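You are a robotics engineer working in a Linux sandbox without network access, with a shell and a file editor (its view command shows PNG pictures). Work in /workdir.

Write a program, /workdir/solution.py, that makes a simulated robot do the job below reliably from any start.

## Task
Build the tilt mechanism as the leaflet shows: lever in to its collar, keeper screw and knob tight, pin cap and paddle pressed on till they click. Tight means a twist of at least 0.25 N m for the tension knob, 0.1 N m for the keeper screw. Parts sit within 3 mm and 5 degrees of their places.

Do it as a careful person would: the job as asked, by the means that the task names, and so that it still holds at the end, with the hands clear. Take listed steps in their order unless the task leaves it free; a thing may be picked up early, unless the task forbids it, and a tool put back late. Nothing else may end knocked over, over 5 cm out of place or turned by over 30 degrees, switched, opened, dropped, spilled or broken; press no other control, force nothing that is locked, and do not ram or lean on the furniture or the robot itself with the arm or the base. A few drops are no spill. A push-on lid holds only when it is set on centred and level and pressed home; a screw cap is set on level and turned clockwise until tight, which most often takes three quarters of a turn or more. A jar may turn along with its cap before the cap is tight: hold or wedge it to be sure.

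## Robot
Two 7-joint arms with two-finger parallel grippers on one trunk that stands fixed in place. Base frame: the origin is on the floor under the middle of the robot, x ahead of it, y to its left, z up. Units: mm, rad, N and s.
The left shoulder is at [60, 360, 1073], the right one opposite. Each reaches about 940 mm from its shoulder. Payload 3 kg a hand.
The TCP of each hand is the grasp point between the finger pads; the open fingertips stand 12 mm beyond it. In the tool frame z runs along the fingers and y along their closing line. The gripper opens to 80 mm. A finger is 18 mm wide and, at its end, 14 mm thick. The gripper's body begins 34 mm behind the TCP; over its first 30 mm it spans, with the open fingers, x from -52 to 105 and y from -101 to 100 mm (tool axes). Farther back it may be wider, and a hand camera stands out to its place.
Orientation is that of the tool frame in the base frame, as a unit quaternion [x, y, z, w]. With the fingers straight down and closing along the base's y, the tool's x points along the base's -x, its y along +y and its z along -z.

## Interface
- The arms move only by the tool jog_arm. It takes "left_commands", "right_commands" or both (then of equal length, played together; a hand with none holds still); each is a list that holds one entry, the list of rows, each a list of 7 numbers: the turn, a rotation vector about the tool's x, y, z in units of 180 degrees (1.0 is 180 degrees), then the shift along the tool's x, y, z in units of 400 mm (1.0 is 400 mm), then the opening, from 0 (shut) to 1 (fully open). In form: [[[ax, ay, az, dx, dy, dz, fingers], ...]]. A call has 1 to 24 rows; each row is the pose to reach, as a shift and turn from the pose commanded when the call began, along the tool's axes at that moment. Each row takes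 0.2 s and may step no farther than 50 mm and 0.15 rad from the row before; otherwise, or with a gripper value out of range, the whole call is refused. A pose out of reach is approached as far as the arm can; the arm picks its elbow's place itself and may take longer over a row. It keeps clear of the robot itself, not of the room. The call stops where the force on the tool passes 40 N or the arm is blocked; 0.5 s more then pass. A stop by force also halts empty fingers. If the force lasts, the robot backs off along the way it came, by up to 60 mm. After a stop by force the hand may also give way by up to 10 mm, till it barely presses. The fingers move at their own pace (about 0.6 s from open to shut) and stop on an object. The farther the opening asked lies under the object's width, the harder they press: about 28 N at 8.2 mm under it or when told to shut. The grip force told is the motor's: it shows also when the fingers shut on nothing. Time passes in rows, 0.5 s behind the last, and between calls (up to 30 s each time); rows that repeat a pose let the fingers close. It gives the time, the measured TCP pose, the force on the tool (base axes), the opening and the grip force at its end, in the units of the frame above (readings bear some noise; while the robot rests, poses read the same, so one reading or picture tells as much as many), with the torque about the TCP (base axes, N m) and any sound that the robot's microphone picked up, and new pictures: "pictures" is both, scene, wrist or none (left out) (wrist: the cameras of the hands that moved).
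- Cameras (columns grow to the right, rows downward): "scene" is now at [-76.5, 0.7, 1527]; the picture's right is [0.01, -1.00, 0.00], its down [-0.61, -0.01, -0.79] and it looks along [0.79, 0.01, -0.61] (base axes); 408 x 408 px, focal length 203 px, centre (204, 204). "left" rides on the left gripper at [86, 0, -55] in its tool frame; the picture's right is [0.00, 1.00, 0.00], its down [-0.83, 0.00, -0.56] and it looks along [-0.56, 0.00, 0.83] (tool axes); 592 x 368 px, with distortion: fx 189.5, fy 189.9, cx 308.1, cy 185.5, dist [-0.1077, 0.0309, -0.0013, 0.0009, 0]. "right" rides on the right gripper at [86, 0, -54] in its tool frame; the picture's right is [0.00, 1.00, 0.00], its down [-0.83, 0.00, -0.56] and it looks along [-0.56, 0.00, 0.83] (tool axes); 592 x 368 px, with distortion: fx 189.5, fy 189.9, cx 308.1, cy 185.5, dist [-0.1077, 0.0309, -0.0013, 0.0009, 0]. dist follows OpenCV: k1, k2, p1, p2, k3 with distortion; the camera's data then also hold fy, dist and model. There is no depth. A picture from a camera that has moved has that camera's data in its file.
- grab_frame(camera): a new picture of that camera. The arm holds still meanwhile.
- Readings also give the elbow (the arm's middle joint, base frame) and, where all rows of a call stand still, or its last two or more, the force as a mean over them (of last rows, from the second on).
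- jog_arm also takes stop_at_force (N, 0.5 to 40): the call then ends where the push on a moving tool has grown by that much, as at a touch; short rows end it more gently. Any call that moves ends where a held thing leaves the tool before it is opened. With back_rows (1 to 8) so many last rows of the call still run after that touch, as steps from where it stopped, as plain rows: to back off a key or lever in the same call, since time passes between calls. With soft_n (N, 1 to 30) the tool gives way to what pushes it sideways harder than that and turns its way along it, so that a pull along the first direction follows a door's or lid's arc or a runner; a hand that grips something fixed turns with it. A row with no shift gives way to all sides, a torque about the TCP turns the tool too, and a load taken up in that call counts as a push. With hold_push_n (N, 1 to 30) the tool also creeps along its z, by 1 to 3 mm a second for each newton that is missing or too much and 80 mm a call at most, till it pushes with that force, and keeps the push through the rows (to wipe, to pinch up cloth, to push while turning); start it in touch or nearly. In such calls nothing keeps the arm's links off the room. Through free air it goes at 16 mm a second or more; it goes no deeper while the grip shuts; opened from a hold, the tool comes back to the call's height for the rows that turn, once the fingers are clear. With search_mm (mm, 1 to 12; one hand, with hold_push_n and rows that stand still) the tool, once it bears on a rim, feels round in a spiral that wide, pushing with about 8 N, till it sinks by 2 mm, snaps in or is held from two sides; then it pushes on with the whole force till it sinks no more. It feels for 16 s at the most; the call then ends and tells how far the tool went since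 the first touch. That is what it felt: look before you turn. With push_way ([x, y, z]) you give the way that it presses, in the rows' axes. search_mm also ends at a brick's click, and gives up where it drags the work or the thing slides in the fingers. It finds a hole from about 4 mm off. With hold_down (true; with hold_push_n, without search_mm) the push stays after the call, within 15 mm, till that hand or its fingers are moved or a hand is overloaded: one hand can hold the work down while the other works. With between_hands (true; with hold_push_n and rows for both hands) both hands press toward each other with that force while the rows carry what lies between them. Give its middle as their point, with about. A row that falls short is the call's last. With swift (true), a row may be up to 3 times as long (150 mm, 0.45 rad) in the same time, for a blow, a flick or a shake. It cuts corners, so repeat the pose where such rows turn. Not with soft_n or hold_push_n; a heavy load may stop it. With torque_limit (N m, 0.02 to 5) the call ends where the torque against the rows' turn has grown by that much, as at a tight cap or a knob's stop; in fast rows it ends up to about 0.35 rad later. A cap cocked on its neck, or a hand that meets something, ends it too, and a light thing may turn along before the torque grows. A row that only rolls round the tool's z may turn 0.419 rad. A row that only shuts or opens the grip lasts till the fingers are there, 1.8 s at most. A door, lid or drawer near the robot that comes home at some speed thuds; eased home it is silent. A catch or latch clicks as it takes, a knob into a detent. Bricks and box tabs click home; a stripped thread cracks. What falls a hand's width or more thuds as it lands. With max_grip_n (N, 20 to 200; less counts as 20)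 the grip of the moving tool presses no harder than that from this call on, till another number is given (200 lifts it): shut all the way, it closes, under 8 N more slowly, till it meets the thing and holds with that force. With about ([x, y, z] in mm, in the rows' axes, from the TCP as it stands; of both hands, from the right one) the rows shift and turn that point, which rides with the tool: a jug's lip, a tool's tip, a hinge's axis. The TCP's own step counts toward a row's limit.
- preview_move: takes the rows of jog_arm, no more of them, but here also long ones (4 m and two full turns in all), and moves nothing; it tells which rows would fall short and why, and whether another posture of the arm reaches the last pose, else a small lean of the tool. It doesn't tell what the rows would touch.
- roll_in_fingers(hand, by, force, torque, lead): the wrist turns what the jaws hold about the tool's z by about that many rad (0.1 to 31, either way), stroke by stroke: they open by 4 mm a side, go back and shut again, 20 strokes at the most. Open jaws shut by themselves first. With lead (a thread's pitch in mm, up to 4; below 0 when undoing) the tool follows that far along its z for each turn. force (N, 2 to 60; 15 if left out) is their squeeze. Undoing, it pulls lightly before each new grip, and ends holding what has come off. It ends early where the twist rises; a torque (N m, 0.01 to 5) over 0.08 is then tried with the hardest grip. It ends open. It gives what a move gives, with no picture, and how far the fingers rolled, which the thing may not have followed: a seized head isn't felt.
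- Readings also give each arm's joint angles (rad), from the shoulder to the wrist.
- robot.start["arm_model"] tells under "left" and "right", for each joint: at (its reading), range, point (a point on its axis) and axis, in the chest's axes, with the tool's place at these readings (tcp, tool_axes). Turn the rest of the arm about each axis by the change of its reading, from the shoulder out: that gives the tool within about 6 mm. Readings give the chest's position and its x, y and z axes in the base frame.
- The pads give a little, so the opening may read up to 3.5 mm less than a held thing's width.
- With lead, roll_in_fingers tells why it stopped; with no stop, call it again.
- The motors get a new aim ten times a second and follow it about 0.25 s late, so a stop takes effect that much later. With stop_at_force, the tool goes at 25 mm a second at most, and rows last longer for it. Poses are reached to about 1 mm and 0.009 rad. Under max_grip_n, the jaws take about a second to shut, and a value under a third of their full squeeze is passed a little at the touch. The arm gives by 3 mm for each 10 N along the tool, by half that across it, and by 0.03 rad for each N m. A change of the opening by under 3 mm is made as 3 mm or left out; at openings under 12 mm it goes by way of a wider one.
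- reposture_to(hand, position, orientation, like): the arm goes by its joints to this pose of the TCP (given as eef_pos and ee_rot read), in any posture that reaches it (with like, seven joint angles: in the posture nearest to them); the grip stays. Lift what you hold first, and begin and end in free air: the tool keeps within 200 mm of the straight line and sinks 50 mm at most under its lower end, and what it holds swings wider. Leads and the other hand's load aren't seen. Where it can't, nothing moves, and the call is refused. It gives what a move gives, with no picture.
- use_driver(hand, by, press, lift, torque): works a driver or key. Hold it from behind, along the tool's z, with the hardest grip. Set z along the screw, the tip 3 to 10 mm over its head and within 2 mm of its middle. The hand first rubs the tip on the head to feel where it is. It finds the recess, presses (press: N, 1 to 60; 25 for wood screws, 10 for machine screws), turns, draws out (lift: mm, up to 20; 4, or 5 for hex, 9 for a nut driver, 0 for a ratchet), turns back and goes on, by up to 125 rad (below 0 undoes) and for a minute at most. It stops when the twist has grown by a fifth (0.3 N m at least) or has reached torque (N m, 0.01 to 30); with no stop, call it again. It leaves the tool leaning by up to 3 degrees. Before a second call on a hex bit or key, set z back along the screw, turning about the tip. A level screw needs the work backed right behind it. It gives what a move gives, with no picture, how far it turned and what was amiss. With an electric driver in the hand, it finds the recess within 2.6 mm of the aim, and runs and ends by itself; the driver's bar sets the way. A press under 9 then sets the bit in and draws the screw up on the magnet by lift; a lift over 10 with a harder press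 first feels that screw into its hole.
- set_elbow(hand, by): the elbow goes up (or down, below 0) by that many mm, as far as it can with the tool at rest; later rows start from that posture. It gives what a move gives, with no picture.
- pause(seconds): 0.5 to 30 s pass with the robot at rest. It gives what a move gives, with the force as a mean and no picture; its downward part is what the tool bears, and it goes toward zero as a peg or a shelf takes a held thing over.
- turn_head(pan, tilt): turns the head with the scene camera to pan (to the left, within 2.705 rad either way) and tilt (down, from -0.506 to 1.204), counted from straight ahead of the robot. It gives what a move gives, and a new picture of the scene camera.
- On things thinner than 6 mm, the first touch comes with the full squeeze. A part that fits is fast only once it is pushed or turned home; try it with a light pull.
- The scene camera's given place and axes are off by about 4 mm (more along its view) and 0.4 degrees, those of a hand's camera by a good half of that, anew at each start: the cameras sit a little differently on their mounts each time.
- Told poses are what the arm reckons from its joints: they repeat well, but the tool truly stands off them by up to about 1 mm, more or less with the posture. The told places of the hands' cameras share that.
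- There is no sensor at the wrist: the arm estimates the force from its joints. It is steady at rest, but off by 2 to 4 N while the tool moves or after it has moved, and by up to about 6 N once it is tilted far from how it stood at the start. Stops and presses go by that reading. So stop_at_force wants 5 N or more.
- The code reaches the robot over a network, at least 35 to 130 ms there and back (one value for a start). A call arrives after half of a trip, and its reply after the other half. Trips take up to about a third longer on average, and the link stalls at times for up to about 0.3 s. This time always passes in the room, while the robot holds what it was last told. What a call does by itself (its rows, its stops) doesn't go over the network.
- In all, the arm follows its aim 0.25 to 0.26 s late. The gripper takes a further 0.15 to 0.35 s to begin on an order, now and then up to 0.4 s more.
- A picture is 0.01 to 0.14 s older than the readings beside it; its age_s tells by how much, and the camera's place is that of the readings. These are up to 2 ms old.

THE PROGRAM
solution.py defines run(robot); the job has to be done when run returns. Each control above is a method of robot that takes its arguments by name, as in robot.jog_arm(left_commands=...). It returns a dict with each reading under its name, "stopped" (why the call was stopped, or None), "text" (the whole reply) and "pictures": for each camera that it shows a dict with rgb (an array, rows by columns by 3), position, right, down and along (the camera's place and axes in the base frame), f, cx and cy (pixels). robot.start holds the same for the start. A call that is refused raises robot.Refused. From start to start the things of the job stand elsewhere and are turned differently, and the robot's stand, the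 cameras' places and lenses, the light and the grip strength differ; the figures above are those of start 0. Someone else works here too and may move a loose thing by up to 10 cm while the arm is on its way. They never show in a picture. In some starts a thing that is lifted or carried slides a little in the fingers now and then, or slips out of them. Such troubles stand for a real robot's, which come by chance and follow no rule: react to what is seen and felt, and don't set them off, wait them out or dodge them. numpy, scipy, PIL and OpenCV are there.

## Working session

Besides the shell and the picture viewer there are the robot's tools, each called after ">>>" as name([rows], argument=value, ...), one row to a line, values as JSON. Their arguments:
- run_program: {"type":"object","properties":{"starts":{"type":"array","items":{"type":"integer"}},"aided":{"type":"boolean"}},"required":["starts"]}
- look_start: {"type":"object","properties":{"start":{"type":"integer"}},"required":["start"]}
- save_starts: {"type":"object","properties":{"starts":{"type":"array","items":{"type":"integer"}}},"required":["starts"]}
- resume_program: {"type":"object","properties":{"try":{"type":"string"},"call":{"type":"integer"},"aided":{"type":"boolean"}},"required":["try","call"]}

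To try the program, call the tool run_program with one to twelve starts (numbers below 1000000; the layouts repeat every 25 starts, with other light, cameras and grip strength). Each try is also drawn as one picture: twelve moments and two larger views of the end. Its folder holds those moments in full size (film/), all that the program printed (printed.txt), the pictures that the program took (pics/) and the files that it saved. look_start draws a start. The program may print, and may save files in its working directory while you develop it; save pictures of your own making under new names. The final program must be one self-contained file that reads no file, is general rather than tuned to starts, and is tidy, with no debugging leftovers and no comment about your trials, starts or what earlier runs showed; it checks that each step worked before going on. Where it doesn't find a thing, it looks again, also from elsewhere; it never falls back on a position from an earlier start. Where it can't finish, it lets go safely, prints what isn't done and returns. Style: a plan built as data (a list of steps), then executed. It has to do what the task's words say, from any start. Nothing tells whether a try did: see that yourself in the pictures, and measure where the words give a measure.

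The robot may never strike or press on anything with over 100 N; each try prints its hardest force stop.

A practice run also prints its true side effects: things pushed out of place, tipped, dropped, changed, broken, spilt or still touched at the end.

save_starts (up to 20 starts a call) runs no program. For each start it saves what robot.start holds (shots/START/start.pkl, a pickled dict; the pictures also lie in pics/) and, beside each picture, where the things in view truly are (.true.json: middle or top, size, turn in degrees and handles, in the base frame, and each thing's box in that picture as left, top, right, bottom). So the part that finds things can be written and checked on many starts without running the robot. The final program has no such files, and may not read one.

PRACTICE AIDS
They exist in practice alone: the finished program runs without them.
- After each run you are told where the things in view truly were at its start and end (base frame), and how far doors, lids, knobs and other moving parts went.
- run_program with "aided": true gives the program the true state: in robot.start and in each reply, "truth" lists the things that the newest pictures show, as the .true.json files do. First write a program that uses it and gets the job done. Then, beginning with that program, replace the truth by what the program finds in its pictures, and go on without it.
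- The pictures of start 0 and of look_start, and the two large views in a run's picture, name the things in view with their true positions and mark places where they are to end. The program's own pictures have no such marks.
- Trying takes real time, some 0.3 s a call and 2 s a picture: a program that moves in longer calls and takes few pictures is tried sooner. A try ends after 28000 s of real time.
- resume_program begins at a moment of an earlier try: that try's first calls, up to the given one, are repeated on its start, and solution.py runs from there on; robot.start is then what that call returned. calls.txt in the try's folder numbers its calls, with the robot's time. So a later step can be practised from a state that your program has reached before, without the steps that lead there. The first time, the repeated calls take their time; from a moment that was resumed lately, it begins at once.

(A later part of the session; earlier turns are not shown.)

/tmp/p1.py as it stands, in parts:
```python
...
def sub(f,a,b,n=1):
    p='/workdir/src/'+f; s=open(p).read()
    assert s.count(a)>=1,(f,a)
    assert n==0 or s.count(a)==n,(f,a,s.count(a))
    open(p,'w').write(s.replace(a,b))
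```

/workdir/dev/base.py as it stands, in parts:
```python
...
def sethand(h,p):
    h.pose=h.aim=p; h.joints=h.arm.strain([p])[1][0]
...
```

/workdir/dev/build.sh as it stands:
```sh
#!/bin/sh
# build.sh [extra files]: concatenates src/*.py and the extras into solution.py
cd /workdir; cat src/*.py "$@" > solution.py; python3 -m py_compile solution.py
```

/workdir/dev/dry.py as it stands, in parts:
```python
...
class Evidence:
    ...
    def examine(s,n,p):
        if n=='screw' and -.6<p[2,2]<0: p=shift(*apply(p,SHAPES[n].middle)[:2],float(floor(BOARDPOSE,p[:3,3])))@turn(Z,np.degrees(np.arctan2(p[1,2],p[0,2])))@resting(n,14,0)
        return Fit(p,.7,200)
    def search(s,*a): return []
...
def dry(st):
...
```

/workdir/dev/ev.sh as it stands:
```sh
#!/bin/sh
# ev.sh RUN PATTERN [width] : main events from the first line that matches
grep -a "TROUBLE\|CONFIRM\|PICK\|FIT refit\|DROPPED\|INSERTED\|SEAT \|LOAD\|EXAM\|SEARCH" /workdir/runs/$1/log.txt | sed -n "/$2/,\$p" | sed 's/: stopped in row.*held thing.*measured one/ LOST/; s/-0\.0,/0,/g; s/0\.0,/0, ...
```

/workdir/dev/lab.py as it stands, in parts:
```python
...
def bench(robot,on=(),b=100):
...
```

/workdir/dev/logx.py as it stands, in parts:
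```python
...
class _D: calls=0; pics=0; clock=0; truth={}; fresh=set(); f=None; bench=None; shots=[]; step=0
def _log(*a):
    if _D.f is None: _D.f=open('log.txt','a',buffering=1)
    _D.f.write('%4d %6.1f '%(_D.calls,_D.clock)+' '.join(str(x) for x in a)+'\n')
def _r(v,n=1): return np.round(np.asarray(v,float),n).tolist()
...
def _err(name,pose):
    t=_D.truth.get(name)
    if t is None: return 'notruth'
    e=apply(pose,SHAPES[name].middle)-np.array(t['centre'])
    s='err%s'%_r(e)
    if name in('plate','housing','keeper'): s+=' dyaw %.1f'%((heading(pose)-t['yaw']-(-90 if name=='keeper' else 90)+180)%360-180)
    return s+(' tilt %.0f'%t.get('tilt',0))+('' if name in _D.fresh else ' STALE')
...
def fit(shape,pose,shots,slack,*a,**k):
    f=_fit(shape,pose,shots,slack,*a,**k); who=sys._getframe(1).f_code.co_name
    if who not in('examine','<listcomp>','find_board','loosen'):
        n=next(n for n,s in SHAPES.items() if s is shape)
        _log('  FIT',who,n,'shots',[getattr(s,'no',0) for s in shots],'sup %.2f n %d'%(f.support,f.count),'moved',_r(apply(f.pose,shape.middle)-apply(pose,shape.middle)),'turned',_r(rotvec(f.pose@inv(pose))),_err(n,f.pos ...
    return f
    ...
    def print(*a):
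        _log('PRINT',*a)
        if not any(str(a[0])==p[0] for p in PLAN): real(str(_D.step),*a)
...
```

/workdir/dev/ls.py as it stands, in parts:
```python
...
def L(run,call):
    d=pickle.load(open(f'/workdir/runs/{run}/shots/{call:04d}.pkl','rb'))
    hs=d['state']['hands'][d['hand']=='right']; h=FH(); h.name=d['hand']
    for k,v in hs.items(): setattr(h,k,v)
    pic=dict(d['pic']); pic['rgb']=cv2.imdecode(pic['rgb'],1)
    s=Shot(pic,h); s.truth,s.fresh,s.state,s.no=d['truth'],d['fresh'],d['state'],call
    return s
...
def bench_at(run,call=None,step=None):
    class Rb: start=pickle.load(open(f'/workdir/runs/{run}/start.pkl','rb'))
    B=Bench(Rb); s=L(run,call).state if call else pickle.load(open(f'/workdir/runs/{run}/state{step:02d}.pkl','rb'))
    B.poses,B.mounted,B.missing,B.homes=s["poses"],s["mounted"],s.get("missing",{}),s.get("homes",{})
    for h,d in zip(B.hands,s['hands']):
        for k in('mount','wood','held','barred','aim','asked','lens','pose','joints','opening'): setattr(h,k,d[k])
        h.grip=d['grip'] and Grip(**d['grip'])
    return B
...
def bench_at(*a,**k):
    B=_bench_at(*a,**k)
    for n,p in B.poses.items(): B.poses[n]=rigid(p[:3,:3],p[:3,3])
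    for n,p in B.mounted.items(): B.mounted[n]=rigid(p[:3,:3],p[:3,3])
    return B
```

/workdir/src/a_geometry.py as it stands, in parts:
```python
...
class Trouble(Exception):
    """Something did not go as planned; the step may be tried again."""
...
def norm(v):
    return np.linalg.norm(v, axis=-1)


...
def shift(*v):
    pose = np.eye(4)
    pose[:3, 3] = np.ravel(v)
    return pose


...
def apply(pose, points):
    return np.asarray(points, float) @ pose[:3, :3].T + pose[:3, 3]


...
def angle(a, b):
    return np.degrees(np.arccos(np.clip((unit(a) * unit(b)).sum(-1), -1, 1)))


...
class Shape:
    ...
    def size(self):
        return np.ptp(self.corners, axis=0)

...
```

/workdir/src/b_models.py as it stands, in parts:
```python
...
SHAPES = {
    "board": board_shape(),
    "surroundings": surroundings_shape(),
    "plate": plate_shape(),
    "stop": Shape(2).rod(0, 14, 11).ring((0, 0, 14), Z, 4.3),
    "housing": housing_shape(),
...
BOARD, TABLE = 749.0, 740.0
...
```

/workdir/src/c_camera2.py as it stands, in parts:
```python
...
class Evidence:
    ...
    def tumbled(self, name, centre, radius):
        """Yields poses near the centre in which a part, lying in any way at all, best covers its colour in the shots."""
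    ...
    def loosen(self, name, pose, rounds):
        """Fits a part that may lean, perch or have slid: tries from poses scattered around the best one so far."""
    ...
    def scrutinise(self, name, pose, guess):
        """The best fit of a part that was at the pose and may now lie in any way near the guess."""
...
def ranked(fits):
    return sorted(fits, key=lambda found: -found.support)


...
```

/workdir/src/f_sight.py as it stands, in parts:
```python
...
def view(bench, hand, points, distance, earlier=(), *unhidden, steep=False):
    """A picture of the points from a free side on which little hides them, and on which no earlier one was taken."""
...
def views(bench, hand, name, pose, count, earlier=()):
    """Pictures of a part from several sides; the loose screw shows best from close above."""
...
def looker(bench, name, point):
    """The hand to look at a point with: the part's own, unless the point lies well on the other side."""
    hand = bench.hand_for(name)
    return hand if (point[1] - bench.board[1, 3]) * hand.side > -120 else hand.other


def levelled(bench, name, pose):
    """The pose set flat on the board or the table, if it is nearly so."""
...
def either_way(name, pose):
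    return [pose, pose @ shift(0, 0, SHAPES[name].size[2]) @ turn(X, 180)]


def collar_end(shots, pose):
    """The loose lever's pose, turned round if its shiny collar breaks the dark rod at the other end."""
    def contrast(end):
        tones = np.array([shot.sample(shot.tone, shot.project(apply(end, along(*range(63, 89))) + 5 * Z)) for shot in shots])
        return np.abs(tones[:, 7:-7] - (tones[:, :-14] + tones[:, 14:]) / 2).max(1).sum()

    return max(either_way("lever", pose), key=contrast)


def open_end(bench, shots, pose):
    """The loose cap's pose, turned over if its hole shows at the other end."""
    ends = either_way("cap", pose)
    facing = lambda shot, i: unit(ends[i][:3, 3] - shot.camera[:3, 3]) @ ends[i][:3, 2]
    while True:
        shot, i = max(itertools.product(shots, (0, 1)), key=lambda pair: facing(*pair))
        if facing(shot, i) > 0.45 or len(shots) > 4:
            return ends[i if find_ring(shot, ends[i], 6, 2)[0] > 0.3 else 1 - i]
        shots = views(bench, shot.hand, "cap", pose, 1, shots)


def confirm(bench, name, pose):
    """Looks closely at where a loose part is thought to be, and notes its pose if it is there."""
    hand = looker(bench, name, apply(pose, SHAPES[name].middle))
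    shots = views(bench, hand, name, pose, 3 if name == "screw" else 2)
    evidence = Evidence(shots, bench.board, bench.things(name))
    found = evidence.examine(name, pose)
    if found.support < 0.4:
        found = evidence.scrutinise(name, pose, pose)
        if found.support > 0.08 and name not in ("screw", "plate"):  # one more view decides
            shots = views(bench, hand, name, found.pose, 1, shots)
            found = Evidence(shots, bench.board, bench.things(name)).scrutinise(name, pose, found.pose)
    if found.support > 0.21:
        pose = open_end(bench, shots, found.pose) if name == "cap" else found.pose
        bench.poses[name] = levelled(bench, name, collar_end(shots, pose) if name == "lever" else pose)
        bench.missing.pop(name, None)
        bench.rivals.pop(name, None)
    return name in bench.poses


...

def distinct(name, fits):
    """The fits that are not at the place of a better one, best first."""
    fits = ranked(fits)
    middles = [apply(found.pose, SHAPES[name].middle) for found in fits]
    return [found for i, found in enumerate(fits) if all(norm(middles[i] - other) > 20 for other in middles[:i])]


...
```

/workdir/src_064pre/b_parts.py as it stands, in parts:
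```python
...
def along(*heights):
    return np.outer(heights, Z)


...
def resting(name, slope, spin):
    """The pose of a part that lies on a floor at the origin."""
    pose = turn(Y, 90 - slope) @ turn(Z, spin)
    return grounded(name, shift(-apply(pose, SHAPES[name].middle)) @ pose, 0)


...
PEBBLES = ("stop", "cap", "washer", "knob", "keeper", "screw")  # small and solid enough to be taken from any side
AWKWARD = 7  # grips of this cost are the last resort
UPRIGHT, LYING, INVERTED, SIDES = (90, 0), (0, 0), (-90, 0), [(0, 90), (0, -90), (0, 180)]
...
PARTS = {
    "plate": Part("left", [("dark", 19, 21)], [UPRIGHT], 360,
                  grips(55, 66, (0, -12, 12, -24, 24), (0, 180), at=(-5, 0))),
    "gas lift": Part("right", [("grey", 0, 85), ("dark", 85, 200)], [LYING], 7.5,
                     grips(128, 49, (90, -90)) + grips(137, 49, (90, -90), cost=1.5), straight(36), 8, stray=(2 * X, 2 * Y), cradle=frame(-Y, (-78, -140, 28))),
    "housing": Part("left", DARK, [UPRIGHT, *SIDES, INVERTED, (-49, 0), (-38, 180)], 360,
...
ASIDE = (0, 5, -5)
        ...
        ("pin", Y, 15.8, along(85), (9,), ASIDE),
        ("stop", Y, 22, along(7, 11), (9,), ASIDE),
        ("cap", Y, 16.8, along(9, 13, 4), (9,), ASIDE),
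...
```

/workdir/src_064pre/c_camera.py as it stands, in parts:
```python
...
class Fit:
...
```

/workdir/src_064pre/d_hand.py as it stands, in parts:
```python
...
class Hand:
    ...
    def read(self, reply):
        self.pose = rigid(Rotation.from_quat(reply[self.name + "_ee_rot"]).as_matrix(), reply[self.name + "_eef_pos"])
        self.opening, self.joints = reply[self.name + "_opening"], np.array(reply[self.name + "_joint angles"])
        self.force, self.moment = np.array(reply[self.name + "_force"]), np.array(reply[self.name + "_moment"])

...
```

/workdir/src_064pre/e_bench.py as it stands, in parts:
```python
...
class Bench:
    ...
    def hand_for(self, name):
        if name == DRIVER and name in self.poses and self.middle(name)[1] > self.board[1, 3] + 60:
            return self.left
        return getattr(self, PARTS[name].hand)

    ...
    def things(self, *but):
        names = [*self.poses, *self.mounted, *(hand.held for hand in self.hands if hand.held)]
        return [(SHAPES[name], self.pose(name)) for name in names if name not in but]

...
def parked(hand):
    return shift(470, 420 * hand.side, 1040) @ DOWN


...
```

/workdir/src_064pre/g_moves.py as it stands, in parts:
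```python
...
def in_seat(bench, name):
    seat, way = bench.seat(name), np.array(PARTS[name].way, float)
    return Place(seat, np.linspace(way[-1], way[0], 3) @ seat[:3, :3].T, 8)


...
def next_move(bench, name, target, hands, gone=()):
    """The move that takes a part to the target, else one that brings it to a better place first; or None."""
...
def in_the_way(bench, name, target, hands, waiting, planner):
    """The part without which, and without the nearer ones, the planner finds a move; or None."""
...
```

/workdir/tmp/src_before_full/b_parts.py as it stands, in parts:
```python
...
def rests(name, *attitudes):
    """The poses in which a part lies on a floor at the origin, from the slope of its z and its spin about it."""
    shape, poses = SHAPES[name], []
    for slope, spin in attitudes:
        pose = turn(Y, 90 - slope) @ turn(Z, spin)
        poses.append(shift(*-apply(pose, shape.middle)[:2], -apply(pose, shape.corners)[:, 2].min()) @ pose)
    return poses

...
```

```bash
cd /workdir; export OMP_NUM_THREADS=1; cat > /tmp/e3.py <<'E'
exec(open('/tmp/p1.py').read())
old=open('src/f_sight.py').read(); a=old.index('def collar_end('); b=old.index('def open_end(')
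sub('f_sight.py',old[a:b],'''def collar_end(bench, shots, pose):
    """The loose lever's pose, slid along itself and turned round till its collar and its ends fit too."""
    starts = [end @ shift(0, 0, z) for end in either_way("lever", pose) for z in range(-21, 22, 3)]
    slack = (1, 1, 1, 0.3, 0.3, 0.3)
    return ranked(fit(SHAPES["lever"], start, shots, slack, (3, 2, 1.5), bench.things("lever")) for start in starts)[0].pose


''')
old=open('src/f_sight.py').read(); a=old.index('def confirm('); b=old.index('def distinct(')
sub('f_sight.py',old[a:b],'''def confirm(bench, name, pose, least):
    """Looks closely at where a loose part is thought to be; returns the best fit, and notes it if it has the least support."""
    hand = looker(bench, name, apply(pose, SHAPES[name].middle))
    shots = views(bench, hand, name, pose, 3 if name == "screw" else 2)
    evidence = Evidence(shots, bench.board, bench.things(name))
    found = evidence.examine(name, pose)
    if found.support < 0.4:
        found = evidence.scrutinise(name, pose, pose)
        if found.support > 0.08 and name not in ("screw", "plate"):  # one more view decides
            shots = views(bench, hand, name, found.pose, 1, shots)
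            found = Evidence(shots, bench.board, bench.things(name)).scrutinise(name, pose, found.pose)
    if found.support > least:
        right_way = {"cap": open_end, "lever": collar_end}.get(name)
        pose = right_way(bench, shots, found.pose) if right_way else found.pose
        bench.poses[name] = levelled(bench, name, either_way(name, pose)[name in REVERSIBLE and bool(pose[2, 2] < 0)])
        bench.missing.pop(name, None)
        bench.rivals.pop(name, None)
    return found


def likely_poses(bench, name):
    """Yields where a missing part may be: where it was last seen, then around there, then all over the table."""
    last, radius = bench.missing.get(name), 120 + SHAPES[name].size.max() / 2
    if last is not None:
        yield from [last, *bench.rivals.get(name, ())]
    start = apply(bench.board, (0, 400 * bench.hand_for(name).side, 0)) if last is None else apply(last, SHAPES[name].middle)
    centres = sorted(apply(bench.board, list(itertools.product((-120, 70), range(-450, 631, 180), [0]))), key=lambda c: norm(c - start))
    patch = np.array(list(itertools.product((-60, 0, 60), (-60, 0, 60), [5])))
    for centre in [start * (1, 1, 0) + BOARD * Z] + centres:
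        shots = []
        for _ in range(2):
            shots.append(view(bench, looker(bench, name, centre), centre + patch, 200, shots))
        evidence = Evidence(shots, bench.board, bench.things())
        fits = evidence.search(name, centre, radius)
        if name not in ("screw", "plate"):
            fits += [evidence.loosen(name, pose, 12) for pose in itertools.islice(evidence.tumbled(name, centre, radius), 3)]
        yield from (found.pose for found in distinct(name, fits)[:2] if found.support > 0.18)


def locate(bench, name):
    """Makes sure where a loose part lies; a place where it hardly shows, or that has twice been tried in vain, comes last."""
    if name in bench.poses:
        bench.missing[name] = bench.poses.pop(name)
    doubtful = []
    for pose in likely_poses(bench, name):
        in_vain = sum(norm(apply(pose, SHAPES[name].middle) - point) < 40 for point in bench.vain[name]) > 1
        doubtful.append(Fit(pose, 0.21, 0) if in_vain else confirm(bench, name, pose, 0.21))
        if name in bench.poses:
            return
    bench.vain[name] = []
    for found in distinct(name, doubtful)[:2]:
        if found.support > 0.12 and confirm(bench, name, found.pose, 0.12).support > 0.12:
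            return
    raise Trouble(f"the {name} is not to be found")


''')
sub('b_parts.py','''AWKWARD = 7 ''','''REVERSIBLE = ("stop", "spring", "sleeve", "washer")  # the same either way up
AWKWARD = 7 ''')
sub('b_parts.py','''        ("stop", Y, 22, along(7, 11)''','''        ("washer", Y, 34.2, along(2.4), (9, 4), ASIDE),
        ("stop", Y, 22, along(7, 11)''')
E
python3 /tmp/e3.py; grep -n "confirm\|collar_end\|improve" src/[a-e]*.py src/[gh]*.py dev/logx.py dev/dry.py dev/drop.py | cut -c1-220
```

```text
src/c_camera.py:137:    support: float  # the share of the visible edge that the pictures confirm
dev/logx.py:65:    if sys._getframe(1).f_code.co_name=='confirm': _log('  EXAM',name,'sup %.2f n %d'%(f.support,f.count),_err(name,f.pose))
dev/logx.py:74:_confirm=confirm
dev/logx.py:75:def confirm(B,name,pose):
dev/logx.py:76:    ok=_confirm(B,name,pose); _log('  CONFIRM',name,ok,_err(name,B.poses[name]) if ok else '', 'z',_r(B.poses[name][:3,2],2) if ok else ''); return ok
dev/dry.py:58:collar_end=lambda s,p:p
```

```bash
cd /workdir; cat dev/logx.py | cut -c1-260; cat dev/dry.py | cut -c1-220; cat dev/drop.py
```

```text
# ================================================================ DEV LOGGER (not part of the final program)
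import pickle, os, json, time, traceback, sys
_NAMES={'mechanism plate':'plate','rubber stop':'stop','rocker housing':'housing','pivot pin':'pin','tension spring':'spring','spring sleeve':'sleeve','spring washer':'washer','height lever':'lever','lever keeper':'keeper','short gas lift':'gas lift','pin cap'
class _D: calls=0; pics=0; clock=0; truth={}; fresh=set(); f=None; bench=None; shots=[]; step=0
def _log(*a):
    if _D.f is None: _D.f=open('log.txt','a',buffering=1)
    _D.f.write('%4d %6.1f '%(_D.calls,_D.clock)+' '.join(str(x) for x in a)+'\n')
def _r(v,n=1): return np.round(np.asarray(v,float),n).tolist()
def _where(): return '>'.join(f.name for f in traceback.extract_stack()[:-2] if not f.name.startswith(('_','<')) and f.name not in('run','attempt','call','rows','line','main','wrapper'))[-70:]
def _err(name,pose):
    t=_D.truth.get(name)
    if t is None: return 'notruth'
    e=apply(pose,SHAPES[name].middle)-np.array(t['centre'])
    s='err%s'%_r(e)
    if name in('plate','housing','keeper'): s+=' dyaw %.1f'%((heading(pose)-t['yaw']-(-90 if name=='keeper' else 90)+180)%360-180)
    return s+(' tilt %.0f'%t.get('tilt',0))+('' if name in _D.fresh else ' STALE')
def _rel(name):
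    t,p=_D.truth.get(name),_D.truth.get('plate')
    if not t or not p: return ''
    P=shift(p['centre'][0],p['centre'][1],749)@turn(Z,p['yaw']+90)
    return 'true-in-plate %s want %s'%(_r(apply(inv(P),t['centre'])),_r(apply(SEATS[name],SHAPES[name].middle)) if name in SEATS else '')
_call=Hand.call
def _call2(self,control,**a):
    try: reply=_call(self,control,**a)
    finally: _D.calls+=1
    _D.clock=reply.get('clock',0)
    opts={k:(len(v[0]) if k.endswith('commands') else v) for k,v in a.items()}
    extra=[l for l in reply['text'].splitlines() if l.startswith('heard')] if control=='jog_arm' else [l for l in reply['text'].splitlines() if not l.startswith(('left_','right_','chest','head ','clock'))]
    _log(self.name[0],control[:4],str(opts).replace('_commands','').replace("'",'').replace('stop_at_force','saf'),'p',_r(self.pose[:3,3]),'z',_r(self.pose[:3,2],2),'F',_r(self.force),*(['M %.2f'%self.moment[2]] if 'hold_push_n' in a else []),'op %.1f'%self.op
         'q',_r(self.joints,1),'STOP:'+str(reply['stopped']) if reply['stopped'] else '',extra or '',_where())
    return reply
Hand.call=_call2
_track=Hand.track
def _track2(self,poses,stopped):
    _track(self,poses,stopped)
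    if apart(poses[0],poses[-1])>.01:
        with open('track.txt','a') as f: f.write(json.dumps([_D.calls,self.name,bool(stopped),self.held,_r((poses[-1]-poses[-2])[:3,3],2),_r((self.pose-poses[-1])[:3,3],2),_r(rotvec(self.pose@inv(poses[-1])),2),_r(self.force),_r(self.doubt,2),round(apart(poses
Hand.track=_track2
def _look(self):
    reply=self.robot.grab_frame(camera=self.name); _D.calls+=1; _D.pics+=1; _D.clock=reply.get('clock',_D.clock)
    _D.fresh=set()
    for x in reply.get('truth') or []:
        n=_NAMES.get(x['name'],x['name']); _D.truth[n]=x; _D.fresh.add(n)
    pic=reply['pictures'][self.name]; self.pose=camera_pose(pic)@inv(self.lens); shot=Shot(pic,self); shot.no=_D.calls; B=_D.bench
    os.makedirs('shots',exist_ok=True)
    pickle.dump(dict(pic={**pic,'rgb':cv2.imencode('.png',np.asarray(pic['rgb'],np.uint8))[1]},hand=self.name,truth=dict(_D.truth),fresh=_D.fresh,state=_state(B)),open('shots/%04d.pkl'%_D.calls,'wb'))
    _log(self.name[0],'LOOK',_where())
    return shot
Hand.look=_look
def _state(B):
    return dict(poses=dict(B.poses),mounted=dict(B.mounted),missing=dict(B.missing),watcher=B.watcher and B.watcher.name,homes=dict(B.homes),screw_tight=B.screw_tight,calls=_D.calls,step=_D.step,truth=dict(_D.truth),
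        hands=[dict(mount=h.mount,wood=h.wood,held=h.held,grip=h.grip and dict(vars(h.grip)),sounds=list(h.sounds),barred=list(h.barred),aim=h.aim,asked=h.asked,doubt=h.doubt.copy(),move=h.move and (dict(vars(h.move.grip)),h.move.source),lens=h.lens,pose=h.pos
_fit=fit
def fit(shape,pose,shots,slack,*a,**k):
    f=_fit(shape,pose,shots,slack,*a,**k); who=sys._getframe(1).f_code.co_name
    if who not in('examine','<listcomp>','find_board','loosen'):
        n=next(n for n,s in SHAPES.items() if s is shape)
        _log('  FIT',who,n,'shots',[getattr(s,'no',0) for s in shots],'sup %.2f n %d'%(f.support,f.count),'moved',_r(apply(f.pose,shape.middle)-apply(pose,shape.middle)),'turned',_r(rotvec(f.pose@inv(pose))),_err(n,f.pose))
    return f
_exam=Evidence.examine
def _exam2(self,name,pose):
    f=_exam(self,name,pose)
    if sys._getframe(1).f_code.co_name=='confirm': _log('  EXAM',name,'sup %.2f n %d'%(f.support,f.count),_err(name,f.pose))
    return f
Evidence.examine=_exam2
_search=Evidence.search
def _search2(self,name,*a,**k):
    t=time.process_time(); fits=_search(self,name,*a,**k)
    _log('  SEARCH',name,' | '.join('%.2f %s'%(f.support,_err(name,f.pose)) for f in distinct(name,fits)[:3]),'cpu %.1f'%(time.process_time()-t))
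    return fits
Evidence.search=_search2
_confirm=confirm
def confirm(B,name,pose):
    ok=_confirm(B,name,pose); _log('  CONFIRM',name,ok,_err(name,B.poses[name]) if ok else '', 'z',_r(B.poses[name][:3,2],2) if ok else ''); return ok
_pick=pick
def pick(B,m):
    _log('  PICK',m.name,m.hand.name,'grip',PARTS[m.name].grips.index(m.grip) if m.grip in PARTS[m.name].grips else 'S','w %.0f'%m.grip.width,'lean %.0f'%angle((m.source@m.grip.pose)[:3,2],-Z),'cost %.1f'%m.cost,'to',_r(m.target.pose[:3,3])); return _pick(B,m)
_seat=check_seat
def check_seat(B,h,name):
    try: return _seat(B,h,name)
    finally: _log('  SEAT',name,name in B.mounted,_rel(name))
_insert=insert
def insert(B,h,spin):
    name=h.held
    try: return _insert(B,h,spin)
    finally: _log('  INSERTED',name,name in B.mounted,'in seat frame',_r((inv(B.seat(name))@h.pose@inv(h.grip.pose))[:3,3]))
_seated=seated
def seated(B,name,shots):
    p=_seated(B,name,shots); _log('  SEATED',name,p is not None,[s.no for s in shots],_rel(name)); return p
_stroke=stroke
def stroke(B,h,nudge):
    r=_stroke(B,h,nudge); t=_D.truth.get('screw',{'centre':'','yaw':''})
    _log('  STROKE height %.1f'%r[0],r[1],'stray',_r(r[2][:2]),'screw',t['centre'],t['yaw'],'op %.1f'%h.opening); return r
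_ftip=find_tip
def find_tip(shot,length):
    t=_ftip(shot,length); _log('  TIP',None if t is None else _r(t),'op %.1f'%shot.opening); return t
_load=check_load
def check_load(B,h,shot):
    before=B.pose(h.held); _load(B,h,shot); _log('  LOAD',h.held,'moved',_r((B.pose(h.held)-before)[:3,3]),_err(h.held,B.pose(h.held)))
_cal=calibrate
def calibrate(h,*a):
    p=_cal(h,*a); _log('  MOUNT',h.name,_r(h.mount,2),'' if p is None else _err('plate',p)); return p
_tinit=Trouble.__init__
def _tinit2(self,*a): _tinit(self,*a); _log('TROUBLE',*a,_where())
Trouble.__init__=_tinit2
_carry=attempt
def attempt(B,action,*a):
    _D.bench=B; k=next((i for i,p in enumerate(PLAN) if p[1] is action and p[2:]==a),-1)
    _log('==== STEP',k,action.__name__,*(a if k>=0 else ()),'cpu %.0f'%time.process_time())
    if k>=0:
        _D.step=k
        if not os.path.exists('state%02d.pkl'%k): pickle.dump(_state(B),open('state%02d.pkl'%k,'wb'))
    if _D.step>_CFG.get('until',99): raise SystemExit
    return _carry(B,action,*a)
_CFG=json.load(open('/workdir/tmp/cfg.json')) if os.path.exists('/workdir/tmp/cfg.json') else {}
_binit=Bench.__init__
def _binit2(B,robot):
    if 'state' in _CFG:
        first=pickle.load(open(_CFG['start'],'rb'))
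        for k in('arm_model','pictures'): robot.start[k]=first[k]
    else: pickle.dump({k:robot.start[k] for k in robot.start},open('start.pkl','wb'))
    _binit(B,robot); _D.bench=B
    for x in robot.start.get('truth') or []: _D.truth[_NAMES.get(x['name'],x['name'])]=x
    if 'state' in _CFG:
        s=pickle.load(open(_CFG['state'],'rb')); _D.calls=s['calls']; _D.truth=s['truth']
        B.poses,B.mounted,B.missing,B.homes=s["poses"],s["mounted"],s.get("missing",{}),s.get("homes",{}); B.screw_tight=s.get("screw_tight",False); B.watcher=s['watcher'] and getattr(B,s['watcher'])
        for h,d in zip(B.hands,s['hands']):
            for k in('mount','wood','held','sounds','barred','aim','asked','lens','doubt'): setattr(h,k,d[k])
            h.move=d['move'] and Move(0,h,h.held,Grip(**d['move'][0]),d['move'][1],None)
            h.grip=d['grip'] and Grip(**d['grip'])
Bench.__init__=_binit2
_run=run
def run(robot):
    global print
    real=print
    if 'choices' in _CFG:
        r=robot.start; pic=next(iter(r['pictures'].values()))
        _CFG.update(min(_CFG['choices'],key=lambda c:min(norm(np.array(a)-(r.get(h+'_eef_pos') or [0,0,0])) for a,h in zip(c['at'],('left','right'))) if 'left_eef_pos' not in r else norm(np.array(c['at'][0])-r['left_eef_pos'])+norm(np.array(c['at'][1])-r['righ
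    def print(*a):
        _log('PRINT',*a)
        if not any(str(a[0])==p[0] for p in PLAN): real(str(_D.step),*a)
    if 'state' in _CFG:
        k=pickle.load(open(_CFG['state'],'rb'))['step']
        PLAN[:k]=[('skip',lambda b:None)]*k
    try: _run(robot)
    except SystemExit: real('until')
    except Exception:
        _log('CRASH',traceback.format_exc()); real('CRASH',traceback.format_exc()[-400:])
    _log('END cpu %.0f'%time.process_time())
"""dry run with an ideal robot and ideal sight: python3 dev/dry.py [-v] STARTS"""
exec(open('/workdir/dev/base.py').read())
V='-v' in sys.argv; SEED=int(os.environ.get('SEED',0))
class Mock:
    class Refused(Exception): pass
    def __init__(s,st):
        s.start=pickle.load(open(f'/workdir/shots/{st}/start.pkl','rb')); s.h={n:Hand(s,n) for n in('left','right')}
        s.t=s.n=s.pics=0; s.width={'left':0,'right':0}; s.both=0; s.head=4; s.pushing=0; s.short=0
    def reply(s,stopped=None,text='',**more):
        r={'stopped':stopped,'text':text,'clock':s.t,'pictures':{},**more}; s.n+=1
        for n,h in s.h.items():
            r.update({n+'_eef_pos':h.pose[:3,3],n+'_ee_rot':Rotation.from_matrix(h.pose[:3,:3]).as_quat(),n+'_opening':h.opening,n+'_joint angles':h.joints,n+'_force':[0,0,0],n+'_moment':[0,0,.5*(s.head<-2 and n=='left' 
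        return r
    def jog_arm(s,left_commands=None,right_commands=None,**o):
        stopped=None; text=''
        for n,c in (('left',left_commands),('right',right_commands)):
            if not c: continue
            h=s.h[n]; base=last=h.pose; assert 1<=len(c[0])<=24; rows=c[0]
            if o.get('stop_at_force')==5 and h.opening<1: rows=rows[:5]; stopped='row %d touch'%len(rows)
            for k,row in enumerate(rows):
                row=np.array(row); p=base@twist(np.r_[row[3:6]*400,row[:3]*180])
                if n=='left' and o.get('stop_at_force')==5 and 28<h.opening<30 and s.B.left.held==DRIVER and p[2,3]-180<(screw_top(s.B)[2,3]+s.head if norm(p[:2,3]-s.B.pose('screw')[:2,3])<20 else 749): stopped='row %d t
                d=inv(last)@p; rv=rotvec(d)
                k3=3 if o.get('swift') else 1; assert norm(d[:3,3])<=50.01*k3 and norm(rv)<=8.59*k3,(d,rv)
                s.pushing='hold_push_n' in o
                if s.pushing and n=='left' and s.B.left.held==DRIVER and norm(p[:2,3]-s.B.pose('screw')[:2,3])<20: s.head-=rv[2]/360; p[2,3]=screw_top(s.B)[2,3]+s.head+180
                s.t+=max(.2,norm(d[:3,3])/25) if 'stop_at_force' in o else .2
                q,ok=h.arm.solve(p[None],h.joints); h.joints=q[0]; last=base@twist(np.r_[row[3:6]*400,row[:3]*180]); h.pose=p if ok[0] else h.arm.forward(q)[0][0]; s.short+=not ok[0]
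                if V and not ok[0]: print('  short',n,p[:3,3].round(),p[:3,2].round(2).tolist(),q[0].round(2).tolist(),round(apart(p,h.pose),1),[f.name for f in __import__('traceback').extract_stack()][3:-3])
            if row[6]*80>h.opening+1: s.width[n]=s.width[n] if h.opening<1 else 0
            h.opening=max(row[6]*80,s.width[n])
        if left_commands and right_commands:
            s.both+=1; text='heard: snap' if s.both%4==3 else ''
        s.t+=.6; return s.reply(stopped,text)
    def grab_frame(s,camera):
        r=s.reply(); p=dict(s.start['pictures'][camera]); s.pics+=1
        c=s.h[camera].pose@s.h[camera].lens; p.update(position=c[:3,3],right=c[:3,0],down=c[:3,1],along=c[:3,2])
        r['pictures']={camera:p}; return r
    def roll_in_fingers(s,hand,**a):
        h=s.h[hand]; h.pose=h.pose@shift(0,0,7); s.t+=170; return s.reply('the twist rose',**{'fingers rolled':41})
    def reposture_to(s,hand,position,orientation,like):
        h=s.h[hand]; h.pose=rigid(Rotation.from_quat(orientation).as_matrix(),position); h.joints=np.array(like); s.t+=3; return s.reply()
    def use_driver(s,hand,**a):
        h=s.h[hand]; h.pose=h.pose@shift(0,0,8); s.drove=1; s.t+=145; return s.reply('the twist has grown',turned=38)
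def fit(shape,pose,*a,**k): return Fit(pose,.7,200)
class Evidence:
    def __init__(s,*a): pass
    def weigh(s,n,f): return f
    def refit(s,n,p): return Fit(p,.7,200)
    def examine(s,n,p):
        if n=='screw' and -.6<p[2,2]<0: p=shift(*apply(p,SHAPES[n].middle)[:2],float(floor(BOARDPOSE,p[:3,3])))@turn(Z,np.degrees(np.arctan2(p[1,2],p[0,2])))@resting(n,14,0)
        return Fit(p,.7,200)
    def search(s,*a): return []
calibrate=lambda h,s,p=None:p
def survey(b): b.poses['plate']=shift(790-b.poses['plate'][0,3],0,0)@b.poses['plate']
find_tip=lambda s,l:l*Z
open_end=lambda b,s,p:p
collar_end=lambda s,p:p
find_ring=lambda *a:(.3,np.zeros(3))
def dry(st):
    global pick,hand_over,BOARDPOSE
    M=Mock(st); B=M.B=Bench(M); log=[]; t0=time.time()
    B.poses=world(st,SEED); BOARDPOSE=B.board
    for h in B.hands: sethand(M.h[h.name],parked(h)); h.read(M.reply()); h.aim=h.pose
    _pick,_over=pick,hand_over
    def pick(b,m):
        i=PARTS[m.name].grips.index(m.grip) if m.grip in PARTS[m.name].grips else 999
        if V or i>1 or m.cost>6: log.append('%s:%s g%d c%.1f'%(m.name,m.hand.name[0],i,m.cost))
        f=m.hand.fingers
        def fingers(o):
            if o==m.grip.squeeze: M.width[m.hand.name]=m.grip.width
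            f(o)
        m.hand.fingers=fingers
        try: _pick(b,m)
        finally: del m.hand.fingers
    def hand_over(b,g,c): M.width[g.other.name]=c[0].width; _over(b,g,c)
    try:
        for title,action,*a in PLAN[1:]:
            t1,c1=time.time(),M.t
            try: action(B,*a)
            except Trouble as e:
                log.append('FAIL %s: %s'%(title,e)); pickle.dump((B.poses,B.mounted,[(h.pose,h.joints,h.held,h.grip,h.opening) for h in B.hands]),open(f'/workdir/tmp/dryfail{st}.pkl','wb'))
                if V: raise
                break
            if V: print('%-45s sim %4.0f cpu %4.1f'%(title,M.t-c1,time.time()-t1),log); log.clear()
    finally: pick,hand_over=_pick,_over
    print(st,'sim %.0f calls %d pics %d cpu %.0f short %d'%(M.t,M.n,M.pics,time.time()-t0,M.short),' | '.join(log),flush=True)
if __name__=='__main__':
    for st in [int(a) for a in sys.argv[1:] if a!='-v']: dry(st)


# ================================================================ DEV: deliberate drops to practise recovery
class _X: rng=None; done=set(); P=0.55; SEED=7
_pick3=pick
def _chance(B,key,p):
    if _X.rng is None: _X.rng=np.random.default_rng(int(abs(B.board[1,3])*1000)+_X.SEED)
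    first=key not in _X.done; _X.done.add(key)
    return first and _X.rng.random()<p
def _drop(B,h,high):
    r=_X.rng; name=h.held
    if high:
        top=shift(0,0,max(r.uniform(845,900)-h.aim[2,3],0))@h.aim
        h.feel(top,force=12,step=5)
        d=turn(Z,r.uniform(0,360))[:3,0]; d[0]*=.4
        tilted=about(top,top[:3,3],turn(turn(Z,r.uniform(0,360))[:3,0],r.uniform(0,30)))
        if B.room(h,tilted,B.cloud(h))>12: h.line(tilted)
        end=shift(60*d)@h.aim
        if B.room(h,end,B.cloud(h))<12: end=h.aim
    else: end=h.aim
    rows=[blend(h.aim,end,s) for s in (.25,.5,.75,1)]
    h.rows(rows,[min(h.grip.width+25,80)]*4); h.rows([h.aim]*3); h.fingers(h.grip.squeeze); h.lost=True
    _log('  DROPPED',name,_r(h.pose[:3,3]))
    raise Trouble('DROP '+name)
def pick(B,m):
    _pick3(B,m)
    if m.name!='plate' and _chance(B,m.name,_X.P): _drop(B,m.hand,True)
_true3=true_up
def true_up(B,h):
    ok=_true3(B,h)
    if _chance(B,'left driver',.5):
        if _X.rng.random()<.5: _drop(B,h,False)
        lay_driver(B,h); raise Trouble('DROP laid')
    return ok
```

```bash
cd /workdir; export OMP_NUM_THREADS=1; python3 - <<'E'
s=open('dev/logx.py').read()
s=s.replace("""def confirm(B,name,pose):
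    ok=_confirm(B,name,pose); _log('  CONFIRM',name,ok,""","""def confirm(B,name,pose,least):
    f=_confirm(B,name,pose,least); ok=name in B.poses; _log('  CONFIRM',name,ok,'sup %.2f'%f.support,""").replace("_r(B.poses[name][:3,2],2) if ok else ''); return ok","_r(B.poses[name][:3,2],2) if ok else ''); return f")
s=s.replace("'find_board','loosen')","'find_board','loosen','<genexpr>')")
s=s.replace("_confirm=confirm","""_scr=Evidence.scrutinise
def _scr2(self,name,*a):
    f=_scr(self,name,*a); _log('  SCRUT',name,[s.no for s in self.shots],'sup %.2f'%f.support,_err(name,f.pose),_r(apply(f.pose,SHAPES[name].middle),0),_r(f.pose[:3,2],2)); return f
Evidence.scrutinise=_scr2
_confirm=confirm""")
open('dev/logx.py','w').write(s)
s=open('dev/dry.py').read().replace("collar_end=lambda s,p:p","collar_end=lambda b,s,p:p"); open('dev/dry.py','w').write(s)
E
cat > /tmp/q9.py <<'E'
exec(open('dev/ls.py').read())
for R,cs,n,c in (('061_start105',(797,799,801),'paddle',(740,-280,760)),('061_start102',(292,294,297),'spring',(800,260,760)),('061_start20',(150,153,155),'pin',(627,420,760)),('061_start20',(150,168,170),'washer',(750,430,760)),('061_start100',(502,506,513),'screw',(660,-125,760))):
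    B=bench_at(R,cs[0]); S=[L(R,k) for k in cs]; E=Evidence(S,B.board,B.things())
    pose=shift(c[0],c[1],BOARD)@resting(n,*PARTS[n].rests[0])
    f=E.scrutinise(n,pose,pose); print(n,'%.2f'%f.support,apply(f.pose,SHAPES[n].middle),f.pose[:3,2]*100,len(PARTS[n].grips),sorted(B.poses))
    B.poses[n]=levelled(B,n,f.pose); t=time.time()
    for h in B.hands: sethand(h,parked(h))
    tg=in_seat(B,n); hs=[B.hand_for(n)]
    m=next_move(B,n,tg,hs)
    if m: print('   move',m.hand.name,'w',m.grip.width,'cost %.1f'%m.cost,'lean %.0f'%angle((m.source@m.grip.pose)[:3,2],-Z),m.target.pose[:3,2],'%.0fs'%(time.time()-t))
    else: print('   none; in the way:',in_the_way(B,n,tg,hs,(),next_move),'%.0fs'%(time.time()-t))
E
python3 /tmp/q9.py
```

```text
paddle 0.21 [ 727.5 -281.1  786.6] [ 80.6  -6.7 -58.9] 148 ['board', 'gas lift', 'plate', 'screwdriver', 'surroundings']
   move right w 15.4 cost 18.4 lean 21 [-0.9  0.5  0. ] 3s
spring 0.29 [804.2 271.8 765.2] [-18.6 -97.9   8.1] 108 ['board', 'gas lift', 'keeper', 'knob', 'lever', 'paddle', 'plate', 'screw', 'screwdriver', 'sleeve', 'surroundings', 'washer']
   move left w 34 cost 9.0 lean 31 [0. 0. 1.] 1s
pin 0.43 [626.9 407.2 766.1] [14.5 97.8 15.1] 220 ['board', 'cap', 'gas lift', 'keeper', 'knob', 'lever', 'paddle', 'plate', 'screw', 'screwdriver', 'sleeve', 'spring', 'surroundings']
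   move left w 15.8 cost 2.3 lean 38 [0.2 1.  0. ] 0s
washer 0.31 [738.4 445.  767.4] [ 85.2 -52.3  -0.9] 146 ['board', 'cap', 'gas lift', 'keeper', 'knob', 'lever', 'paddle', 'plate', 'screw', 'screwdriver', 'sleeve', 'spring', 'surroundings']
   move left w 34.2 cost 12.4 lean 31 [0. 0. 1.] 3s
screw 0.28 [ 661.1 -148.9  753.2] [ 0.  97.  24.2] 82 ['board', 'gas lift', 'paddle', 'plate', 'screwdriver', 'surroundings']
   move right w 16.388496370107283 cost 10.3 lean 0 [-0.  -1.   0.2] 2s
```

```bash
cd /workdir; export OMP_NUM_THREADS=1; sh dev/build.sh dev/logx.py; sh dev/ev.sh 063_start20 'screw' 170 | grep -v "screwdriver\|STROKE" | head -50; grep -n "screw" runs/063_start20/log.txt | head -0
```

```text
 20 16.9 SEARCH paddle 0.56 err[-0.1,0.7,-0.4] tilt 90 | 0.36 err[-17.7,-16.7,-0.3] tilt 90 | 0.22 err[1.6,-28.9,-0.3] tilt 90
 20 16.9 SEARCH lever 0.77 err[-0.6,-0.6,-0.1] tilt 90
 20 16.9 SEARCH pin 0.38 err[0.2,-0.3,0.2] tilt 90 | 0.17 err[-43.6,63.0,-10.3] tilt 90 | 0.10 err[-48.4,98.7,-12.4] tilt 90
 20 16.9 SEARCH washer 0.46 err[-0.3,-0.4,0.3] tilt 0
 20 16.9 SEARCH stop 0.53 err[0.1,-0.8,-0.3] tilt 0
 20 16.9 SEARCH cap 0.61 err[0.3,-0.4,0.5] tilt 0 | 0.02 err[85.2,338.0,0.3] tilt 0
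 20 16.9 SEARCH keeper 0.48 err[0.3,-0.7,-0.1] dyaw 0.6 tilt 0 | 0.21 err[-276.7,812.3,-9.2] dyaw 12.1 tilt 0 | 0.21 err[-25.0,843.0,-5.8] dyaw 105.4 tilt 0
 20 16.9 SEARCH sleeve 0.52 err[-0.2,-0.2,1.1] tilt 0 | 0.25 err[48.7,-207.4,0.2] tilt 0 | 0.23 err[-225.3,0.9,-9.8] tilt 0
 20 16.9 SEARCH spring 0.49 err[-0.9,-0.9,-0.1] tilt 0 | 0.20 err[-272.2,194.7,-7.7] tilt 0 | 0.18 err[-270.4,219.4,-10.6] tilt 0
 20 16.9 SEARCH knob 0.43 err[-1.8,-0.7,-2.1] tilt 22
 20 16.9 SEARCH screw 0.33 err[2.9,-2.0,8.8] tilt 28 | 0.20 err[262.9,-13.0,8.8] tilt 28 | 0.19 err[302.9,-37.5,-0.2] tilt 28
 24 39.5 EXAM housing sup 0.49 n 793 err[-0.5,0,0.1] dyaw -0.4 tilt 0
 24 39.5 CONFIRM housing True err[-0.5,0,0.6] dyaw -0.4 tilt 0 z [0,0,1.0]
 24 39.5 PICK housing left grip 0 w 39 lean 0 cost -1.0 to [679.0,639.9,740.0]
 27 42.7 FIT refit housing shots [27] sup 0.46 n 344 moved [-0.2,0.7,0.0] turned [0,0,0.0] err[-0.8,0.6,0.6] dyaw -0.4 tilt 0
 34 56.0 LOAD housing moved [0.3,-0.1,0.6] err[0.2,-0.3,0.5] dyaw -0.2 tilt 0
 42 74.4 EXAM plate sup 0.40 n 1683 err[-0.3,-0.5,-0.7] dyaw -0.4 tilt 0
 42 74.4 SEARCH plate 0.40 err[-0.3,-0.5,-0.7] dyaw -0.4 tilt 0 | 0.07 err[-94.3,9.9,-0.1] dyaw -0.3 tilt 0 | 0.05 err[88.8,-10.4,-0.1] dyaw -0.3 tilt 0
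 42 74.4 CONFIRM plate True err[-0.3,-0.5,0.0] dyaw -0.4 tilt 0 z [0,0,1.0]
 42 74.4 PICK plate left grip 0 w 66 lean 0 cost -0.4 to [704.3,155.0,749.0]
 45 78.2 FIT refit plate shots [45] sup 0.44 n 702 moved [-0.4,0.3,-0.1] turned [0,0.1,0.1] err[-0.7,-0.2,-0.1] dyaw -0.3 tilt 0
 51 91.0 LOAD plate moved [0.9,-0.2,-4.2] err[-0.4,-0.1,0.9] dyaw 0.2 tilt 0
 80 148.3 EXAM stop sup 0.58 n 146 err[-0.5,-0.4,-0.0] tilt 0
 80 148.3 CONFIRM stop True err[-0.5,-0.4,0.0] tilt 0 z [0,0,1.0]
 80 148.3 PICK stop left grip 0 w 22 lean 0 cost 1.6 to [684.4,158.7,770.0]
 83 154.0 FIT refit stop shots [83] sup 0.56 n 73 moved [0.8,0.8,-0.0] turned [0,0,-0.0] err[0.3,0.4,-0.0] tilt 0
 91 170.1 LOAD stop moved [-0.1,0.3,-0.2] err[-0.4,-1.2,0.2] tilt 0
 94 177.8 INSERTED stop True in seat frame [0.8,-0.8,2.2]
 100 185.8 SEAT stop True true-in-plate [-20.4,0.5,28.0] want [-20.3,0,28.0]
 104 193.1 EXAM housing sup 0.37 n 788 err[0,-0.3,0.3] dyaw -0.0 tilt 0
 104 193.1 SEARCH housing 0.37 err[0,-0.3,0.3] dyaw -0.0 tilt 0 | 0.22 err[-33.3,57.1,0.4] dyaw -179.6 tilt 0 | 0.11 err[28.4,-43.3,0.6] dyaw 2.9 tilt 0
 106 196.8 EXAM housing sup 0.38 n 1155 err[-0.1,-0.1,0.3] dyaw -0.1 tilt 0
 106 196.8 EXAM housing sup 0.21 n 1147 err[-33.4,57.4,0.2] dyaw -179.8 tilt 0
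 106 196.8 CONFIRM housing True err[-0.1,-0.1,0.6] dyaw -0.1 tilt 0 z [0,0,1.0]
 106 196.8 PICK housing left grip 0 w 39 lean 0 cost -0.1 to [719.0,152.5,770.0]
 109 203.2 FIT refit housing shots [109] sup 0.43 n 343 moved [0.6,-0.1,0.0] turned [0,0,-0.0] err[0.5,-0.1,0.6] dyaw -0.1 tilt 0
 116 217.1 LOAD housing moved [-0.3,-0.9,0.1] err[0.2,0.9,0.3] dyaw -0.6 tilt 0
 119 226.9 INSERTED housing True in seat frame [0.5,-0.6,0.4]
 124 236.1 SEAT housing True true-in-plate [14.1,0.5,59.0] want [14.7,0,59.6]
 129 243.5 EXAM pin sup 0.37 n 218 err[-0.6,-0.3,0.3] tilt 90
 129 243.5 SEARCH pin 0.37 err[-0.6,-0.2,0.2] tilt 90 | 0.08 err[-15.7,71.2,-7.8] tilt 90 | 0.05 err[22.1,72.4,-7.8] tilt 90
 132 251.7 EXAM pin sup 0.39 n 320 err[-0.7,-0.3,0.4] tilt 90
 132 251.7 EXAM pin sup 0.06 n 319 err[-19.1,71.1,-0.1] tilt 90
 132 251.7 CONFIRM pin True err[-0.7,-0.3,0.4] tilt 90 z [-0.01,1.0,-0.0]
 132 251.7 PICK pin left grip 2 w 16 lean 20 cost 3.4 to [702.5,110,792.0]
 136 260.8 FIT refit pin shots [136] sup 0.50 n 105 moved [0.3,0.2,0.0] turned [0,0,-0.6] err[-0.4,-0.1,0.4] tilt 90
 144 273.8 LOAD pin moved [0.2,-0.1,-0.0] err[0.1,0.6,0.3] tilt 90
 147 285.5 INSERTED pin True in seat frame [0.2,-0.8,0.1]
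 154 298.6 SEAT pin True true-in-plate [5.9,1.0,42.0] want [5.8,0.8,43.0]
 164 319.3 EXAM cap sup 0.48 n 133 err[0.3,-0.3,0.5] tilt 0
```

```bash
cd /workdir; export OMP_NUM_THREADS=1; grep -E "(SEARCH|EXAM|CONFIRM|PICK|LOAD|INSERTED) screw |TROUBLE|LOOK.*confirm" runs/063_start20/log.txt | awk '$1>380' | cut -c1-130 | grep -B3 -A0 -E " screw " | grep -v "^--" | sed 's/LOOK.*/LOOK/' | head -48
```

```text
 433 1040.3 r LOOK
 436 1046.5 r LOOK
 439 1052.7 r LOOK
 439 1052.7   EXAM screw sup 0.37 n 0 err[3.9, -1.0, 8.8] tilt 28
 439 1052.7   SEARCH screw 0.38 err[3.5, -0.8, 8.8] tilt 28 | 0.02 err[20.0, -30.3, 8.8] tilt 28 | 0.02 err[28.0, 7.2, 8.8] tilt 2
 439 1052.7   CONFIRM screw True err[3.5, -0.8, 8.8] tilt 28 z [0.0, 0.0, -1.0]
 439 1052.7   PICK screw right grip 1 w 5 lean 25 cost 7.2 to [616.4, -413.9, 742.3]
 447 1078.1 TROUBLE the right hand did not get hold of the screw set_screw>mount>bring>fetch>pick>pick
 454 1093.4 r LOOK
 457 1100.0 r LOOK
 460 1106.9 r LOOK
 460 1106.9   EXAM screw sup 0.41 n 0 err[3.5, -0.8, 8.8] tilt 28
 460 1106.9   CONFIRM screw True err[3.5, -0.8, 8.8] tilt 28 z [0.0, 0.0, -1.0]
 460 1106.9   PICK screw right grip 1 w 5 lean 25 cost 7.4 to [616.4, -413.9, 742.3]
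 467 1124.2 TROUBLE the right hand did not get hold of the screw set_screw>mount>bring>fetch>pick>pick
 473 1137.0 r LOOK
 476 1143.6 r LOOK
 479 1150.5 r LOOK
 479 1150.5   EXAM screw sup 0.42 n 0 err[3.5, -0.8, 8.8] tilt 28
 479 1150.5   CONFIRM screw True err[3.5, -0.8, 8.8] tilt 28 z [0.0, 0.0, -1.0]
 479 1150.5   PICK screw right grip 1 w 5 lean 25 cost 7.4 to [616.4, -413.9, 742.3]
 486 1168.3 TROUBLE the right hand did not get hold of the screw set_screw>mount>bring>fetch>pick>pick
 492 1181.8 r LOOK
 495 1188.5 r LOOK
 498 1195.4 r LOOK
 498 1195.4   EXAM screw sup 0.40 n 0 err[3.5, -0.8, 8.8] tilt 28
 498 1195.4   SEARCH screw 0.41 err[3.7, -0.7, 8.8] tilt 28 | 0.05 err[22.7, -36.7, -0.2] tilt 28 | 0.03 err[8.7, 28.8, 8.8] tilt 
 498 1195.4   CONFIRM screw True err[3.7, -0.7, 8.8] tilt 28 z [0.0, 0.0, -1.0]
 498 1195.4   PICK screw right grip 1 w 5 lean 25 cost 7.5 to [616.4, -413.9, 742.3]
 508 1223.2 TROUBLE the right hand did not get hold of the screw set_screw>mount>bring>fetch>pick>pick
 514 1237.1 r LOOK
 517 1243.7 r LOOK
 521 1253.2 r LOOK
 521 1253.2   EXAM screw sup 0.22 n 0 err[3.7, 0.3, 0.2] tilt 76
 521 1253.2   SEARCH screw 0.52 err[0.3, 0.4, 0.2] tilt 76 | 0.07 err[4.8, 25.4, 3.8] tilt 76 | 0.03 err[12.8, -21.6, 12.8] tilt 7
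 521 1253.2   CONFIRM screw True err[0.3, 0.4, 0.2] tilt 76 z [0.25, -0.94, 0.24]
 521 1253.2   PICK screw right grip S w 17 lean 0 cost 8.2 to [613.6, -403.6, 742.3]
 533 1277.9   LOAD screw moved [-0.0, 0.0, 0.0] err[0.8, -1.0, -1.2] tilt 83
 540 1293.3 r LOOK
 543 1300.2 r LOOK
 546 1308.7 r LOOK
 546 1308.7   EXAM screw sup 0.40 n 0 err[-0.2, 0.9, 0.2] tilt 76
 546 1308.7   CONFIRM screw True err[-0.2, 0.9, 0.2] tilt 76 z [-0.69, -0.69, 0.24]
 546 1308.7   PICK screw right grip 0 w 10 lean 0 cost 1.0 to [623.0, 122.6, 795.5]
 558 1333.8   LOAD screw moved [-0.0, 0.0, -2.0] err[0.7, -1.0, 0.2] tilt 3
 560 1338.4   INSERTED screw True in seat frame [0.4, 0.2, 7.1]
```

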